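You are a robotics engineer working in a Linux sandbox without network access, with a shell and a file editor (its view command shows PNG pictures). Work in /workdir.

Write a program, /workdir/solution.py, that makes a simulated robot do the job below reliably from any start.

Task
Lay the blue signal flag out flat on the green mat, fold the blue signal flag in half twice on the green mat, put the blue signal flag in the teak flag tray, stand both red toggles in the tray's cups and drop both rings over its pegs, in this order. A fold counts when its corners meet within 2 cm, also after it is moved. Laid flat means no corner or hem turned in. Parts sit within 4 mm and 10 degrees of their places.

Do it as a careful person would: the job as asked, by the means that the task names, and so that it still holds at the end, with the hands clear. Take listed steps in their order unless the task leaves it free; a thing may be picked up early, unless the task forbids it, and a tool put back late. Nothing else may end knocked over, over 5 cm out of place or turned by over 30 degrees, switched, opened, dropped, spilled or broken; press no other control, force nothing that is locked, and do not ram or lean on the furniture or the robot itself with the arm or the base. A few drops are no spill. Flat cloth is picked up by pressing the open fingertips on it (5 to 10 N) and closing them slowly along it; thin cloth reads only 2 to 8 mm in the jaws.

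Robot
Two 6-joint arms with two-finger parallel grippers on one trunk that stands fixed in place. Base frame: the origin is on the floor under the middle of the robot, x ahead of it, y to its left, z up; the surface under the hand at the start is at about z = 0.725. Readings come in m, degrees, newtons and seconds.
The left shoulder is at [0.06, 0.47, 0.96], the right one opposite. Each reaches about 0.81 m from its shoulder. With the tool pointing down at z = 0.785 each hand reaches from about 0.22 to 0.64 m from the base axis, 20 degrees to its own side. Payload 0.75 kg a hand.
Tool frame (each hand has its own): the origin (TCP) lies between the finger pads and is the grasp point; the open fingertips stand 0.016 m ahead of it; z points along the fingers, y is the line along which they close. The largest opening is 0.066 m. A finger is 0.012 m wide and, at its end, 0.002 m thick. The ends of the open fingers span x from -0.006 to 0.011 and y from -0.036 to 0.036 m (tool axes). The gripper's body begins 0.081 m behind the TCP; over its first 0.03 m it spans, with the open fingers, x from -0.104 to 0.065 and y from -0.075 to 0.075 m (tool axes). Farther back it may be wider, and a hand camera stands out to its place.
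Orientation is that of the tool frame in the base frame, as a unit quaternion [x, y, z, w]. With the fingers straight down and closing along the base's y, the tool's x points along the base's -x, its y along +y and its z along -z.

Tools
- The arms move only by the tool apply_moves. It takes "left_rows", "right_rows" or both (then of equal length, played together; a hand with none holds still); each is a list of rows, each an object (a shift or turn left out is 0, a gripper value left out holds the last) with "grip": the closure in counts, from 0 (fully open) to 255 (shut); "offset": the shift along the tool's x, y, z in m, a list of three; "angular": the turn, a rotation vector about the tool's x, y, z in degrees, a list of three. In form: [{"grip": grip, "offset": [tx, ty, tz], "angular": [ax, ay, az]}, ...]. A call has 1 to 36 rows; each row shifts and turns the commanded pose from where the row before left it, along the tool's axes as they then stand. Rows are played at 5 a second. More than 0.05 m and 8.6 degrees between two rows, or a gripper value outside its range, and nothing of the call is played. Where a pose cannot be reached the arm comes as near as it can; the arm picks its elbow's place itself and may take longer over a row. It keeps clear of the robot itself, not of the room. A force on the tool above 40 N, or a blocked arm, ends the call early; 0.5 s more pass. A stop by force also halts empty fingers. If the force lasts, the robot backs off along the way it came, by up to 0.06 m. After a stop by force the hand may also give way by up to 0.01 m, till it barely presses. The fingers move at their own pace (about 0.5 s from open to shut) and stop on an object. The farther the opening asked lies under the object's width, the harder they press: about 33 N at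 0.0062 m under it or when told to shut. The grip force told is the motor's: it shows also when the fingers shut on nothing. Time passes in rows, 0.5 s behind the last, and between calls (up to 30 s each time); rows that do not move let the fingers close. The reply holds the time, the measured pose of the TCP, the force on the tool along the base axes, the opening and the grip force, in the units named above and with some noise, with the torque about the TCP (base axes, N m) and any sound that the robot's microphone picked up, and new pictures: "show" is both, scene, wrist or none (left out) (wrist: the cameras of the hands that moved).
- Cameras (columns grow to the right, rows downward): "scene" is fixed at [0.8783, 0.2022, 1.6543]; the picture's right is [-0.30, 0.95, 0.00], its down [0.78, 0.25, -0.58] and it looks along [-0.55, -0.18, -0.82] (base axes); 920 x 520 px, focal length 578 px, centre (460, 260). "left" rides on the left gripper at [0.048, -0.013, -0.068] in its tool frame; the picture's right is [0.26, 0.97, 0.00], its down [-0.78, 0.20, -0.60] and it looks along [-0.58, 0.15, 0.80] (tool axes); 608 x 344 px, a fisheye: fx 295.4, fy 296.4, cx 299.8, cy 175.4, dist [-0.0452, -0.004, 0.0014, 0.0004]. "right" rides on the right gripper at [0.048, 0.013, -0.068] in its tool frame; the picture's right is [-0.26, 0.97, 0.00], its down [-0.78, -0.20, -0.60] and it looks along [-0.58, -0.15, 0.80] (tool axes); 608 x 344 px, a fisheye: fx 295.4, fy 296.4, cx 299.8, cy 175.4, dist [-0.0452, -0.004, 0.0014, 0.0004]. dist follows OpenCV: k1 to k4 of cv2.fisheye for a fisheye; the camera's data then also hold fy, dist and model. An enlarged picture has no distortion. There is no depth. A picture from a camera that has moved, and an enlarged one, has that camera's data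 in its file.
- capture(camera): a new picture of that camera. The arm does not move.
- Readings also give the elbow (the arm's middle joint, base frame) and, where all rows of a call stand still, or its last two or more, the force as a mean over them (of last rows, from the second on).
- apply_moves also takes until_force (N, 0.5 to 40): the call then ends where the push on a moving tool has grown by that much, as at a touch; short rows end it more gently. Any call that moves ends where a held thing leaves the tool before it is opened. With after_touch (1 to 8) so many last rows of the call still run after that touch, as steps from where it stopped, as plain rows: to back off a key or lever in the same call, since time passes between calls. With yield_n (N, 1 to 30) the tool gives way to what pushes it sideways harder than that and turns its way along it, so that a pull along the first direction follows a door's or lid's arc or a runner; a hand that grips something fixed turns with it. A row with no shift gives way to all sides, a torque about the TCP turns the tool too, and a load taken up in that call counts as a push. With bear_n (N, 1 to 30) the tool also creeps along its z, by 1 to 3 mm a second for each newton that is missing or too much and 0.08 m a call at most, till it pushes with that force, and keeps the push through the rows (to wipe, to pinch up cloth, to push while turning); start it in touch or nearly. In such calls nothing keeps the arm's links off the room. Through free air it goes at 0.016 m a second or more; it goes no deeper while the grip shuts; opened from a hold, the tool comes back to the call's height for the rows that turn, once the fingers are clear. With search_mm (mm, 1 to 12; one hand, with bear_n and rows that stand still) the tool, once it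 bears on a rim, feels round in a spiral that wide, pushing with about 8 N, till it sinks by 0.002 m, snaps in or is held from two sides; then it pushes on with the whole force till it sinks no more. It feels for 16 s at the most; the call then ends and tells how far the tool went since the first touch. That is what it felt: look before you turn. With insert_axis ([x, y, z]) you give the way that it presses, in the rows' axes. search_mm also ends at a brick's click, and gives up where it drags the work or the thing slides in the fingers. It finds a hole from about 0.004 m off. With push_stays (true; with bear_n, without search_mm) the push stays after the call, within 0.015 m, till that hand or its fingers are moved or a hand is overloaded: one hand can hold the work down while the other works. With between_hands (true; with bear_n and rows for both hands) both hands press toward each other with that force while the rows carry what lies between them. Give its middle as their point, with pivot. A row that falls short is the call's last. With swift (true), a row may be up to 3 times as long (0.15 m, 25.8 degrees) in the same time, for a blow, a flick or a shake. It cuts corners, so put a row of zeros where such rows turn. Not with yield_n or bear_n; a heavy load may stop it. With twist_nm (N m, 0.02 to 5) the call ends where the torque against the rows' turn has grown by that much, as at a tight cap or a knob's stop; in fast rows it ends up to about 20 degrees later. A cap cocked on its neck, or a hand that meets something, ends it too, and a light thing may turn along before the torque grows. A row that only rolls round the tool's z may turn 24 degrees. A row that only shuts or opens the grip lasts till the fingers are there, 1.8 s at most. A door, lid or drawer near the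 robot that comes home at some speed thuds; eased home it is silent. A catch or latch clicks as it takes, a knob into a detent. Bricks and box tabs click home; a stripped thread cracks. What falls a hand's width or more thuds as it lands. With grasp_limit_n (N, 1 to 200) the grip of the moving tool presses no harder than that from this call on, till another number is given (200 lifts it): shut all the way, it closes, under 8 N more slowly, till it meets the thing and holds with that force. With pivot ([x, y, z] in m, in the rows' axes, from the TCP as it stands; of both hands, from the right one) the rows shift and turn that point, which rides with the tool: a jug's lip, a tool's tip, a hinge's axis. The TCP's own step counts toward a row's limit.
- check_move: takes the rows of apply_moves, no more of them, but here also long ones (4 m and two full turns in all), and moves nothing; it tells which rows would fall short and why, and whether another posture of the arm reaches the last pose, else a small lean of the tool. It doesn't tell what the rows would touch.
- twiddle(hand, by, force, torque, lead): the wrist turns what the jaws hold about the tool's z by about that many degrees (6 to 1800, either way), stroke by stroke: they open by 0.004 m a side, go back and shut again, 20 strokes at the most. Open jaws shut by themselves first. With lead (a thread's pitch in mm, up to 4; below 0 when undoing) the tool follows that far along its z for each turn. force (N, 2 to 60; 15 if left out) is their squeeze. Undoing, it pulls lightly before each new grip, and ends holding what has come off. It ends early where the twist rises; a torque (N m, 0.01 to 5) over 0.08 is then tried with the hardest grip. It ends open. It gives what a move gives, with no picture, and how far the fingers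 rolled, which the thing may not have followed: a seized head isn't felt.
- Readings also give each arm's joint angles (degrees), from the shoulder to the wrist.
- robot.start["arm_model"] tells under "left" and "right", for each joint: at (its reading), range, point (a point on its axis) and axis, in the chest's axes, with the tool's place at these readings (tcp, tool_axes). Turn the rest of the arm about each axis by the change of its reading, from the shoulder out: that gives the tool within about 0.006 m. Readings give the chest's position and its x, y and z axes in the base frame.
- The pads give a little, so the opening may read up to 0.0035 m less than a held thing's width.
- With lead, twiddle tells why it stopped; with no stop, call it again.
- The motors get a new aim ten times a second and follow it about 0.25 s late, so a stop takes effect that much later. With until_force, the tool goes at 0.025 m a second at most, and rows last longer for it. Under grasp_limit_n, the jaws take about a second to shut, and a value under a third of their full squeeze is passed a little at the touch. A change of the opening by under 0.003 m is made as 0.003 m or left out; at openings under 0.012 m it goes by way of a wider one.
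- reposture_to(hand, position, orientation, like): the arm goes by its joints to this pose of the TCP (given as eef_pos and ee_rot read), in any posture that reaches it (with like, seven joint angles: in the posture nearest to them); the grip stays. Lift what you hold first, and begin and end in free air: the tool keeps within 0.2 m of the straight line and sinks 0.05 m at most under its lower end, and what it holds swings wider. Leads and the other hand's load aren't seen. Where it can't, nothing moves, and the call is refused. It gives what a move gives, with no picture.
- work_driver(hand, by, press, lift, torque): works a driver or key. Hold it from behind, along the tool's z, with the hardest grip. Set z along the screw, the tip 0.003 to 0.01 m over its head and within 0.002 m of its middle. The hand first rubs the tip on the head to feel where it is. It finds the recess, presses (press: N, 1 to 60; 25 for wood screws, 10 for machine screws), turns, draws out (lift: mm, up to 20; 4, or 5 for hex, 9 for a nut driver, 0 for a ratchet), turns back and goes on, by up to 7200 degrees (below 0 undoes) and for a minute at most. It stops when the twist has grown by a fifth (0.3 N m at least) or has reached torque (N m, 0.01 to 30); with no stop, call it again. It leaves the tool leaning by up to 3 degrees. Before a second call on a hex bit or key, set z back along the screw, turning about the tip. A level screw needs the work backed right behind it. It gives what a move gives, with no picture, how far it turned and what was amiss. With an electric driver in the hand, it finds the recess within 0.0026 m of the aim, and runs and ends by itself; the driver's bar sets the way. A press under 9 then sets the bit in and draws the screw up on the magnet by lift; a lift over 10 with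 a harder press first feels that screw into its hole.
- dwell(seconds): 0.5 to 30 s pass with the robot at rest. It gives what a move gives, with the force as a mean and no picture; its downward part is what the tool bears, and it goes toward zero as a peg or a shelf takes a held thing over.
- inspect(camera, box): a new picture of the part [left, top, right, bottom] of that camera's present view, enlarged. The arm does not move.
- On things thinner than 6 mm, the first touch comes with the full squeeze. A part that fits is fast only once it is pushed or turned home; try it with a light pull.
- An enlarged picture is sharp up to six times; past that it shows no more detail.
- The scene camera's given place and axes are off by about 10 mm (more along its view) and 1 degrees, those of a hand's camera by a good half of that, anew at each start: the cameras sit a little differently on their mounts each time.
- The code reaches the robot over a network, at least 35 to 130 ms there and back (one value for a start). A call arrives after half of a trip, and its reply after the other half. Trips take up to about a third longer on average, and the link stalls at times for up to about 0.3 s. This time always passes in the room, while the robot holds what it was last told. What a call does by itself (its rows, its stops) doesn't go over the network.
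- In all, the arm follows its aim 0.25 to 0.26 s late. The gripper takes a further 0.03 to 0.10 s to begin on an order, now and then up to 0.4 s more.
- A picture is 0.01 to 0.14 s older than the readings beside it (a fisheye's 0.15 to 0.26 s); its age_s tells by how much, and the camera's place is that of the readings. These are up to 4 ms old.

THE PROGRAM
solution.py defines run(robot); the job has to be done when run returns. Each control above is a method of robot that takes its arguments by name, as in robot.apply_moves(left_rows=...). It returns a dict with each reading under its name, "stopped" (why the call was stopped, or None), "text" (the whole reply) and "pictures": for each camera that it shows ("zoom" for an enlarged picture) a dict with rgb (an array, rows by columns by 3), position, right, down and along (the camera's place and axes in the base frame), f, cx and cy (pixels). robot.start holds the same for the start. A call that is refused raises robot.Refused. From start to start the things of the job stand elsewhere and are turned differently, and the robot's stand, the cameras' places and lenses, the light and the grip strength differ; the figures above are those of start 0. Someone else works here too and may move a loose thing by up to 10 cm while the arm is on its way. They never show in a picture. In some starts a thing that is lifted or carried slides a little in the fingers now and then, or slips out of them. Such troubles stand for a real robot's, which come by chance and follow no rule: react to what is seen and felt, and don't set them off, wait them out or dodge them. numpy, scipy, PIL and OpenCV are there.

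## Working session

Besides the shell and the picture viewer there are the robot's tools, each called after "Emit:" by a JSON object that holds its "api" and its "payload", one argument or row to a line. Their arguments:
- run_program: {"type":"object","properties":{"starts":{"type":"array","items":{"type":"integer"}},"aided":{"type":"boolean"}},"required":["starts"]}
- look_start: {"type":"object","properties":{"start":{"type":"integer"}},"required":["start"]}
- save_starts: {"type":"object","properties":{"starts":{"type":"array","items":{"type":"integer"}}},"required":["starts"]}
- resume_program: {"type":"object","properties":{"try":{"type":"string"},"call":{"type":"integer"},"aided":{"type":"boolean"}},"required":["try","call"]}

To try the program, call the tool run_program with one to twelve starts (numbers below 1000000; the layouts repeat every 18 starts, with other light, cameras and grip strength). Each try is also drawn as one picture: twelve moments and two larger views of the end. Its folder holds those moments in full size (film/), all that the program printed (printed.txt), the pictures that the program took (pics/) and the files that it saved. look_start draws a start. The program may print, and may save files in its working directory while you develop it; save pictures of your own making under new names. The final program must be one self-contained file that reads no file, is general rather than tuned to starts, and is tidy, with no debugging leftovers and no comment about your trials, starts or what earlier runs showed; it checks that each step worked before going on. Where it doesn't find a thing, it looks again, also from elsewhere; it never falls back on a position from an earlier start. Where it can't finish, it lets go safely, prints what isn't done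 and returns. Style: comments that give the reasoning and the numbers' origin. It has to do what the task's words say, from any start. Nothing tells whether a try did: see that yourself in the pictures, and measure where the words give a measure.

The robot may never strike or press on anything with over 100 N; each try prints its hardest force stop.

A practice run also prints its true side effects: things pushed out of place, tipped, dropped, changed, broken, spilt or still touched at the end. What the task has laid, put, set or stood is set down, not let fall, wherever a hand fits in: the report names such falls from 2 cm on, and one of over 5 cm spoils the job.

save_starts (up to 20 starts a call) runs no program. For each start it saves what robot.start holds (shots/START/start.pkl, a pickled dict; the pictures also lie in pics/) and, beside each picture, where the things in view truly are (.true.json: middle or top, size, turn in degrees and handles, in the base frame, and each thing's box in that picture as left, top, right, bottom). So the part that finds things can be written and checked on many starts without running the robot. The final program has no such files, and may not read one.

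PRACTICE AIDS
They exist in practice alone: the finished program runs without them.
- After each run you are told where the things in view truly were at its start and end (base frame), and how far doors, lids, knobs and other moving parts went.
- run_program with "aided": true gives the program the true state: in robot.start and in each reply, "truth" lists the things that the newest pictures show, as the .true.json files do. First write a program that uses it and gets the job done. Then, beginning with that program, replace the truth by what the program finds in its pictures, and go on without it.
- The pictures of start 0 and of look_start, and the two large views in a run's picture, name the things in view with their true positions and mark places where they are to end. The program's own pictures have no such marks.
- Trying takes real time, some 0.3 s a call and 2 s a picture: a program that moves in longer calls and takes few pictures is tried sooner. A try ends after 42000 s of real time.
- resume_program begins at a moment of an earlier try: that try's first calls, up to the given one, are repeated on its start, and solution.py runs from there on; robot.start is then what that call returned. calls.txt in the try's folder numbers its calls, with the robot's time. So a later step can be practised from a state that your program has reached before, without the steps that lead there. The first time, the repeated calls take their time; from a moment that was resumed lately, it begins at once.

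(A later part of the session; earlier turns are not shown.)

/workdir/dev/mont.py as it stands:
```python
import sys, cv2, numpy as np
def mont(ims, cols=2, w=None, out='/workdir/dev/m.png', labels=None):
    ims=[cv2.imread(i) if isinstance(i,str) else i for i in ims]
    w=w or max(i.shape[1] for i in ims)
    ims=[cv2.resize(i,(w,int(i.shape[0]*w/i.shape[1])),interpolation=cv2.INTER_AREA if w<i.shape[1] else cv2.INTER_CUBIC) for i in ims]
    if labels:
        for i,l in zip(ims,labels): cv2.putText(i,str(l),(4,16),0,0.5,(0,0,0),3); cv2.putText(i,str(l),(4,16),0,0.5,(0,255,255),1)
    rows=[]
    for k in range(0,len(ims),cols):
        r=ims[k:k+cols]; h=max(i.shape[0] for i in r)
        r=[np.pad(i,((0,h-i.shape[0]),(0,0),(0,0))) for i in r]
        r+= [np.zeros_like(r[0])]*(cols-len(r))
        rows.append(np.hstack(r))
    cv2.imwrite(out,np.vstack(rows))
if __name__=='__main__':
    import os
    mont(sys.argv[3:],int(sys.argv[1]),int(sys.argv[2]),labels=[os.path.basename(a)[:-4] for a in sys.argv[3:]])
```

View /workdir/dev/m.png

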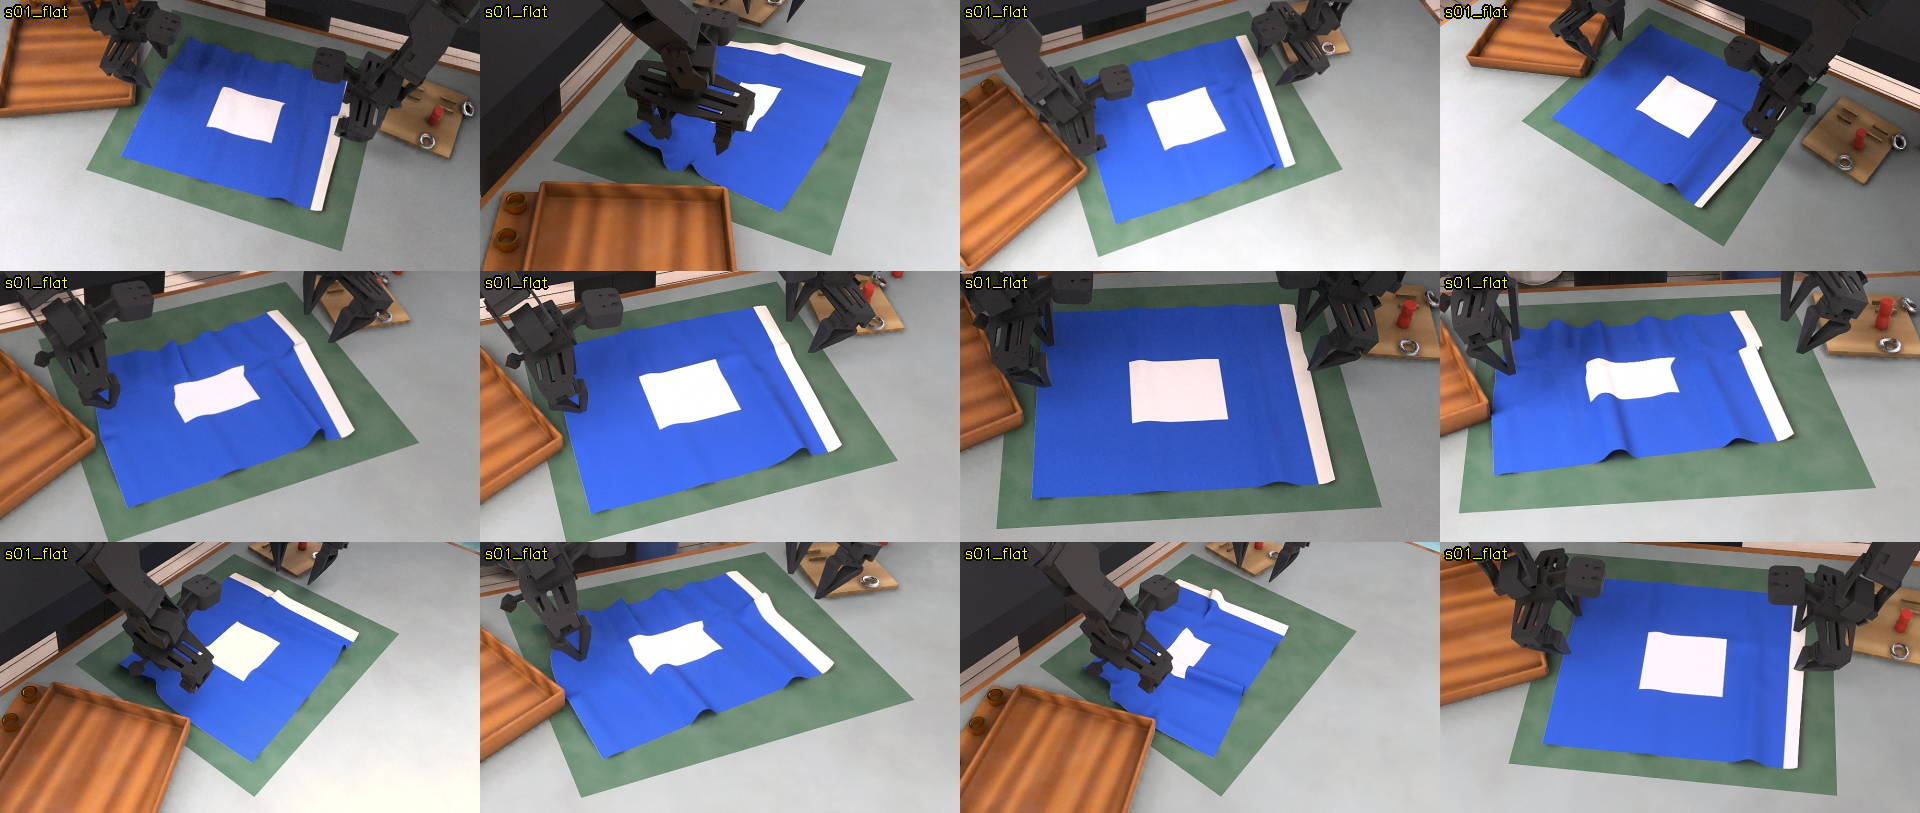

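```bash
cd /workdir && for s in 0 18 36 54 72 90 108 126 144 162 180 198; do echo == $s; grep -A12 -m1 '^drag' runs/006_start$s/log.txt | grep flag | cut -c9-140; grep -m2 '^shut' runs/006_start$s/log.txt | cut -c1-120; grep FOLD1 runs/006_start$s/log.txt| cut -c9-140; done; python3 dev/mont.py 4 480 $(for s in 0 18 36 54 72 90 108 126 144 162 180 198; do echo runs/006_start$s/s05_fold1.jpg; done)
```

```text
== 0
 [[0.28, 0.192, 0.725], [0.272, -0.177, 0.74], [0.57, -0.168, 0.725], [0.576, 0.152, 0.74]] open 0.94 top 0.751
 [[0.28, 0.195, 0.725], [0.271, -0.181, 0.739], [0.569, -0.18, 0.725], [0.577, 0.162, 0.74]] open 0.98 top 0.747
 [[0.28, 0.19, 0.725], [0.286, -0.152, 0.734], [0.568, -0.181, 0.725], [0.549, 0.18, 0.74]] open 0.89 top 0.755
FLAT [[0.278, 0.191, 0.725], [0.284, -0.159, 0.735], [0.564, -0.179, 0.725], [0.553, 0.188, 0.736]] open 0.9 top 0.749
shut     l t40.2 tip [0.558  0.1522 0.7266] err  F [-5.8  5.5  8.7] w 0.0017 33.3 
shut     r t40.2 tip [ 0.5692 -0.1335  0.7266] err  F [-6.7 -6.6  8.9] w 0.0 25.4 
FOLD1 [[0.16, 0.163, 0.721], [0.365, -0.139, 0.735], [0.557, 0.047, 0.755], [0.295, 0.164, 0.747]] open 0.62 top 0.758
== 18
 [[0.276, 0.194, 0.725], [0.267, -0.175, 0.735], [0.566, -0.176, 0.725], [0.572, 0.178, 0.739]] open 0.98 top 0.747
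 [[0.275, 0.197, 0.725], [0.273, -0.179, 0.737], [0.558, -0.188, 0.725], [0.572, 0.185, 0.739]] open 1.0 top 0.742
 [[0.28, 0.19, 0.725], [0.283, -0.142, 0.735], [0.523, -0.182, 0.725], [0.566, 0.165, 0.738]] open 0.82 top 0.748
FLAT [[0.295, 0.172, 0.725], [0.285, -0.129, 0.735], [0.532, -0.183, 0.725], [0.569, 0.188, 0.736]] open 0.8 top 0.745
shut     l t39.7 tip [0.5604 0.1559 0.7268] err  F [ 6.8 -0.3 12. ] w 0.0017 24.5 
shut     r t39.7 tip [ 0.5181 -0.1469  0.7266] err  F [ 3.  -0.7  8.5] w 0.0 19.7 
FOLD1 [[0.239, 0.197, 0.726], [0.341, -0.129, 0.735], [0.55, -0.068, 0.725], [0.333, 0.154, 0.752]] open 0.54 top 0.768
== 36
 [[0.284, 0.196, 0.725], [0.273, -0.175, 0.737], [0.572, -0.161, 0.725], [0.569, 0.103, 0.735]] open 0.89 top 0.755
 [[0.284, 0.197, 0.725], [0.272, -0.179, 0.737], [0.572, -0.174, 0.725], [0.572, 0.12, 0.737]] open 0.92 top 0.757
 [[0.284, 0.196, 0.725], [0.272, -0.181, 0.736], [0.571, -0.186, 0.725], [0.574, 0.136, 0.742]] open 0.98 top 0.753
FLAT [[0.281, 0.201, 0.725], [0.275, -0.167, 0.74], [0.564, -0.181, 0.725], [0.57, 0.155, 0.737]] open 0.94 top 0.756
shut     l t39.4 tip [0.5416 0.1441 0.7269] err  F [ 8.8 -4.1 10.9] w 0.0017 9.1 
shut     r t39.4 tip [ 0.5356 -0.1675  0.7262] err  F [ 9.2  2.5 10.1] w 0.0012 31.7 
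FOLD1 [[0.474, 0.21, 0.725], [0.323, -0.114, 0.729], [0.303, -0.148, 0.741], [0.331, 0.205, 0.738]] open 0.45 top 0.767
== 54
 [[0.283, 0.196, 0.725], [0.277, -0.176, 0.737], [0.574, -0.152, 0.725], [0.567, 0.108, 0.735]] open 0.88 top 0.755
 [[0.281, 0.198, 0.725], [0.276, -0.178, 0.74], [0.573, -0.164, 0.725], [0.572, 0.133, 0.737]] open 0.93 top 0.757
 [[0.281, 0.197, 0.725], [0.278, -0.176, 0.748], [0.573, -0.178, 0.725], [0.574, 0.155, 0.738]] open 0.97 top 0.757
FLAT [[0.278, 0.198, 0.725], [0.272, -0.179, 0.736], [0.57, -0.183, 0.725], [0.573, 0.173, 0.737]] open 1.0 top 0.748
shut     l t40.2 tip [0.5789 0.1443 0.727 ] err  F [-7.4  6.4  7.9] w 0.0 3.4 
shut     r t40.2 tip [ 0.5757 -0.1538  0.7263] err  F [-7.2 -7.   9.1] w 0.0 1.2 
FOLD1 [[0.289, 0.191, 0.725], [0.283, -0.184, 0.736], [0.57, -0.178, 0.725], [0.577, 0.158, 0.738]] open 0.96 top 0.743
== 72
 [[0.283, 0.196, 0.725], [0.273, -0.178, 0.738], [0.572, -0.171, 0.725], [0.57, 0.121, 0.737]] open 0.91 top 0.757
 [[0.282, 0.196, 0.725], [0.272, -0.18, 0.738], [0.571, -0.182, 0.725], [0.573, 0.14, 0.739]] open 0.96 top 0.756
 [[0.283, 0.191, 0.725], [0.294, -0.17, 0.735], [0.569, -0.18, 0.725], [0.552, 0.169, 0.737]] open 0.88 top 0.751
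FLAT [[0.289, 0.182, 0.725], [0.296, -0.148, 0.737], [0.566, -0.188, 0.725], [0.564, 0.152, 0.739]] open 0.82 top 0.755
shut     l t39.7 tip [0.555  0.1291 0.7275] err  F [-3.4  4.7  8.3] w 0.0 5.2 
shut     r t39.7 tip [ 0.5506 -0.1601  0.7264] err  F [ 4.1  0.5 12.5] w 0.0 6.7 
FOLD1 [[0.304, 0.166, 0.725], [0.317, -0.17, 0.738], [0.549, -0.187, 0.734], [0.554, 0.147, 0.728]] open 0.81 top 0.748
== 90
 [[0.281, 0.193, 0.725], [0.275, -0.176, 0.738], [0.573, -0.159, 0.725], [0.566, 0.106, 0.735]] open 0.89 top 0.755
 [[0.28, 0.196, 0.725], [0.274, -0.18, 0.737], [0.573, -0.17, 0.725], [0.57, 0.125, 0.737]] open 0.93 top 0.757
 [[0.28, 0.195, 0.725], [0.275, -0.182, 0.74], [0.573, -0.183, 0.725], [0.572, 0.143, 0.742]] open 0.97 top 0.756
FLAT [[0.276, 0.191, 0.725], [0.275, -0.183, 0.737], [0.57, -0.186, 0.725], [0.569, 0.168, 0.737]] open 0.99 top 0.75
shut     l t39.3 tip [0.5568 0.1547 0.7269] err  F [10.3 -3.4 10.9] w 0.0 2.2 
shut     r t39.3 tip [ 0.5568 -0.1649  0.7264] err  F [8.9 4.1 9.3] w 0.0 22.8 
FOLD1 [[0.292, 0.191, 0.725], [0.289, -0.183, 0.738], [0.567, -0.183, 0.737], [0.559, 0.17, 0.726]] open 0.95 top 0.748
== 108
 [[0.277, 0.193, 0.725], [0.275, -0.174, 0.738], [0.573, -0.151, 0.725], [0.57, 0.131, 0.737]] open 0.9 top 0.759
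 [[0.277, 0.197, 0.725], [0.275, -0.178, 0.739], [0.573, -0.16, 0.725], [0.571, 0.158, 0.741]] open 0.95 top 0.753
 [[0.276, 0.197, 0.725], [0.274, -0.179, 0.743], [0.572, -0.178, 0.725], [0.572, 0.18, 0.74]] open 1.0 top 0.743
FLAT [[0.274, 0.193, 0.725], [0.27, -0.181, 0.735], [0.569, -0.186, 0.725], [0.571, 0.184, 0.737]] open 1.0 top 0.737
shut     l t41.5 tip [0.5742 0.1305 0.7265] err  F [-7.1  6.3  8.5] w 0.0015 30.3 
shut     r t41.5 tip [ 0.5741 -0.13    0.7263] err  F [-7.  -6.9  7.5] w 0.0015 29.7 
FOLD1 [[0.273, 0.198, 0.725], [0.28, -0.175, 0.735], [0.28, -0.135, 0.758], [0.291, 0.15, 0.737]] open 0.44 top 0.772
== 126
 [[0.281, 0.197, 0.725], [0.27, -0.178, 0.739], [0.569, -0.168, 0.725], [0.572, 0.132, 0.738]] open 0.93 top 0.757
 [[0.281, 0.196, 0.725], [0.27, -0.179, 0.738], [0.569, -0.183, 0.725], [0.575, 0.166, 0.738]] open 0.99 top 0.75
 [[0.281, 0.191, 0.725], [0.288, -0.151, 0.735], [0.566, -0.181, 0.725], [0.543, 0.184, 0.738]] open 0.87 top 0.758
FLAT [[0.264, 0.161, 0.725], [0.281, -0.173, 0.734], [0.555, -0.19, 0.725], [0.526, 0.162, 0.736]] open 0.83 top 0.744
shut     l t41.1 tip [0.4991 0.1178 0.7278] err  F [2.4 0.2 7.5] w 0.0016 9.3 
shut     r t41.1 tip [ 0.5335 -0.1442  0.7266] err  F [ 6.2  0.5 14. ] w 0.0008 2.5 
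FOLD1 [[0.25, 0.199, 0.725], [0.335, -0.166, 0.735], [0.538, -0.047, 0.725], [0.311, 0.136, 0.755]] open 0.58 top 0.755
== 144
 [[0.277, 0.192, 0.725], [0.275, -0.175, 0.736], [0.573, -0.158, 0.725], [0.56, 0.112, 0.742]] open 0.9 top 0.754
 [[0.276, 0.196, 0.725], [0.275, -0.18, 0.738], [0.573, -0.165, 0.725], [0.568, 0.138, 0.74]] open 0.94 top 0.755
 [[0.277, 0.197, 0.725], [0.277, -0.18, 0.735], [0.573, -0.179, 0.725], [0.569, 0.151, 0.741]] open 0.96 top 0.757
FLAT [[0.269, 0.181, 0.725], [0.281, -0.184, 0.739], [0.57, -0.182, 0.725], [0.554, 0.173, 0.737]] open 0.94 top 0.749
shut     l t41.1 tip [0.5612 0.137  0.7274] err  F [-6.7  6.1  8.7] w 0.0014 25.7 
shut     r t41.1 tip [ 0.571  -0.1433  0.7262] err  F [-6.9 -7.   8.7] w 0.0 20.0 
FOLD1 [[0.155, 0.139, 0.72], [0.356, -0.168, 0.743], [0.519, -0.053, 0.756], [0.269, 0.13, 0.754]] open 0.67 top 0.769
== 162
 [[0.278, 0.192, 0.725], [0.272, -0.177, 0.737], [0.57, -0.168, 0.725], [0.574, 0.167, 0.74]] open 0.96 top 0.754
 [[0.277, 0.197, 0.725], [0.271, -0.179, 0.739], [0.57, -0.179, 0.725], [0.574, 0.174, 0.74]] open 1.0 top 0.741
 [[0.278, 0.191, 0.725], [0.286, -0.149, 0.735], [0.569, -0.178, 0.725], [0.551, 0.177, 0.737]] open 0.88 top 0.76
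FLAT [[0.261, 0.161, 0.725], [0.286, -0.183, 0.738], [0.562, -0.183, 0.725], [0.52, 0.167, 0.738]] open 0.83 top 0.75
shut     l t40.1 tip [0.501  0.1358 0.7275] err  F [1.2 1.5 8.9] w 0.002 5.2 
shut     r t40.1 tip [ 0.5467 -0.1495  0.726 ] err  F [5.1 0.4 9.3] w 0.0 20.7 
FOLD1 [[0.229, 0.186, 0.725], [0.339, -0.168, 0.743], [0.561, -0.04, 0.725], [0.3, 0.145, 0.758]] open 0.61 top 0.773
== 180
 [[0.279, 0.192, 0.725], [0.271, -0.179, 0.737], [0.57, -0.172, 0.725], [0.575, 0.167, 0.741]] open 0.97 top 0.753
 [[0.279, 0.196, 0.725], [0.27, -0.181, 0.735], [0.569, -0.185, 0.725], [0.575, 0.177, 0.74]] open 1.0 top 0.74
 [[0.282, 0.192, 0.725], [0.293, -0.171, 0.735], [0.561, -0.176, 0.725], [0.537, 0.17, 0.735]] open 0.82 top 0.754
FLAT [[0.259, 0.141, 0.725], [0.286, -0.185, 0.736], [0.561, -0.179, 0.725], [0.507, 0.149, 0.738]] open 0.77 top 0.753
shut     l t37.6 tip [0.4835 0.1349 0.7266] err  F [ 8.2 -4.6  8.5] w 0.0 18.7 
shut     r t37.6 tip [ 0.5372 -0.1606  0.7262] err  F [8.7 3.8 9.5] w 0.0 11.4 
FOLD1 [[0.264, 0.148, 0.725], [0.3, -0.198, 0.737], [0.566, -0.179, 0.727], [0.494, 0.153, 0.738]] open 0.78 top 0.751
== 198
 [[0.282, 0.194, 0.725], [0.279, -0.175, 0.739], [0.576, -0.153, 0.725], [0.571, 0.12, 0.737]] open 0.89 top 0.756
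 [[0.281, 0.196, 0.725], [0.279, -0.18, 0.74], [0.577, -0.164, 0.725], [0.573, 0.135, 0.737]] open 0.93 top 0.757
 [[0.281, 0.195, 0.725], [0.279, -0.179, 0.744], [0.576, -0.18, 0.725], [0.575, 0.16, 0.74]] open 0.96 top 0.756
FLAT [[0.278, 0.195, 0.725], [0.273, -0.181, 0.736], [0.572, -0.185, 0.725], [0.575, 0.179, 0.737]] open 1.0 top 0.743
shut     l t41.4 tip [0.5648 0.1502 0.7276] err  F [2.8 0.  8.7] w 0.0016 28.2 
shut     r t41.4 tip [ 0.5582 -0.1478  0.7261] err  F [4.6 0.2 9.2] w 0.0 21.9 
FOLD1 [[0.148, 0.114, 0.716], [0.365, -0.186, 0.742], [0.572, -0.02, 0.734], [0.311, 0.175, 0.742]] open 0.81 top 0.746
```

View /workdir/dev/m.png

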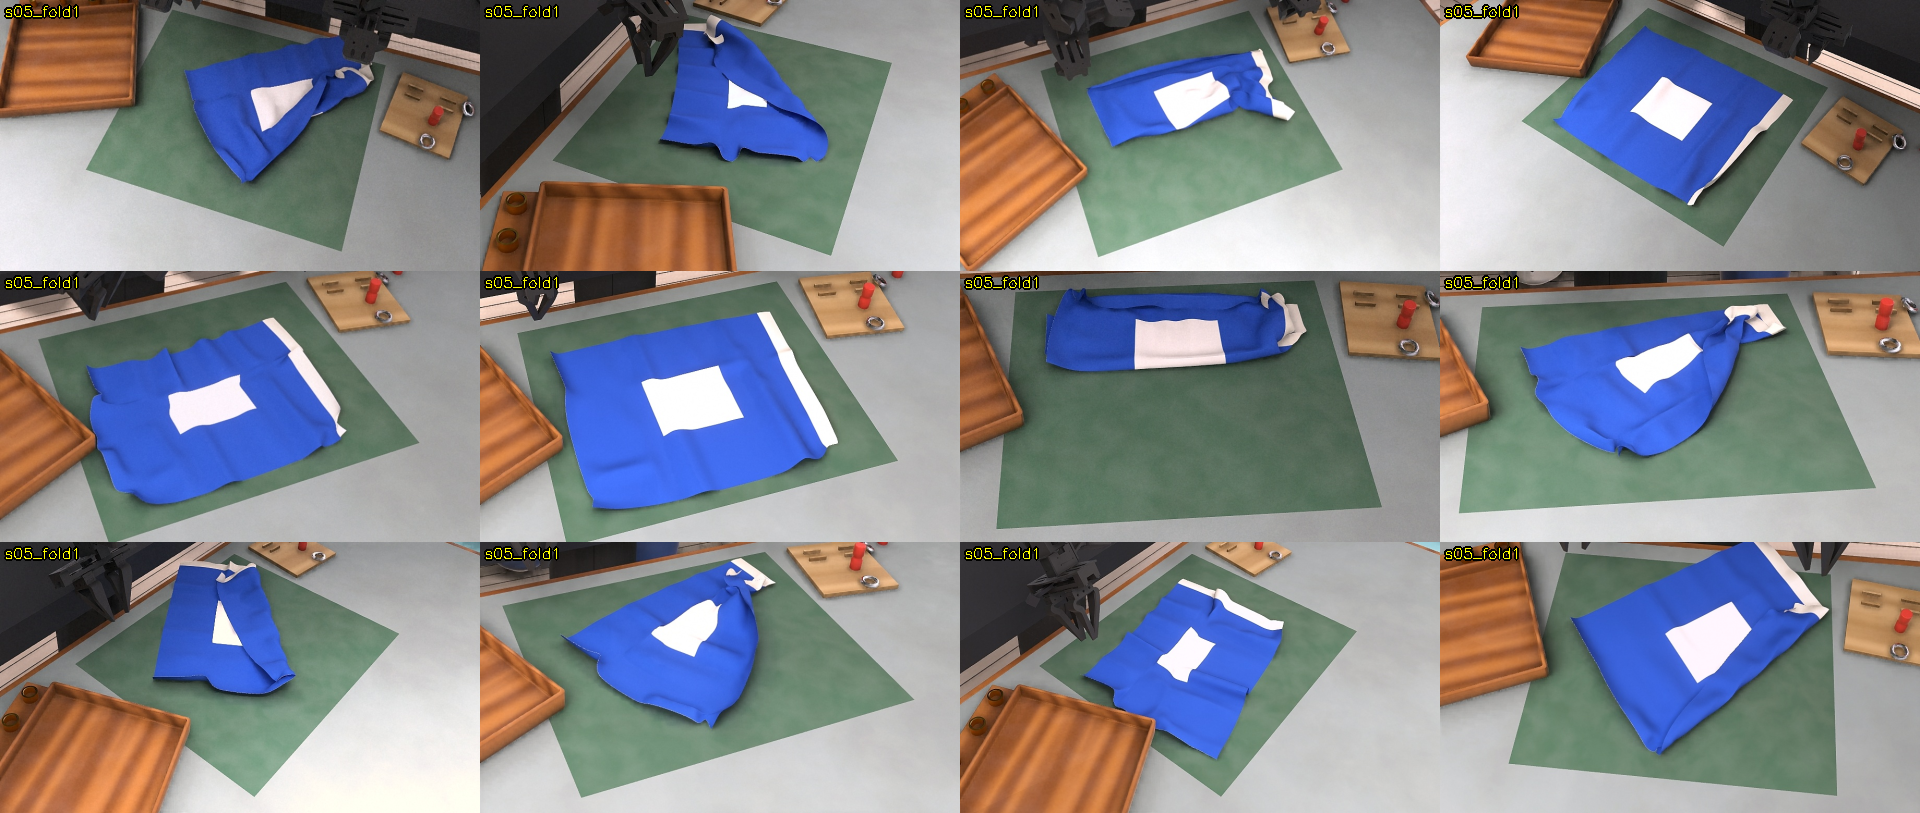

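```bash
cd /workdir && ls runs/006_start108 runs/006_start108/film; python3 dev/mont.py 2 920 runs/006_start108/s0[1-7]*.jpg
```

```text
runs/006_start108:
cal.pkl
calls.txt
film
film.png
log.txt
pics
printed.txt
s01_flat.jpg
s02_Lpress.jpg
s03_apex.jpg
s04_Llaid.jpg
s05_fold1.jpg
s06_Lpress2.jpg
s07_apex2.jpg
s08_fold2.jpg
solution.py

runs/006_start108/film:
00_0s.png
01_7s.png
02_13s.png
03_23s.png
04_29s.png
05_36s.png
06_42s.png
07_49s.png
08_56s.png
09_68s.png
10_76s.png
11_76s.png
```

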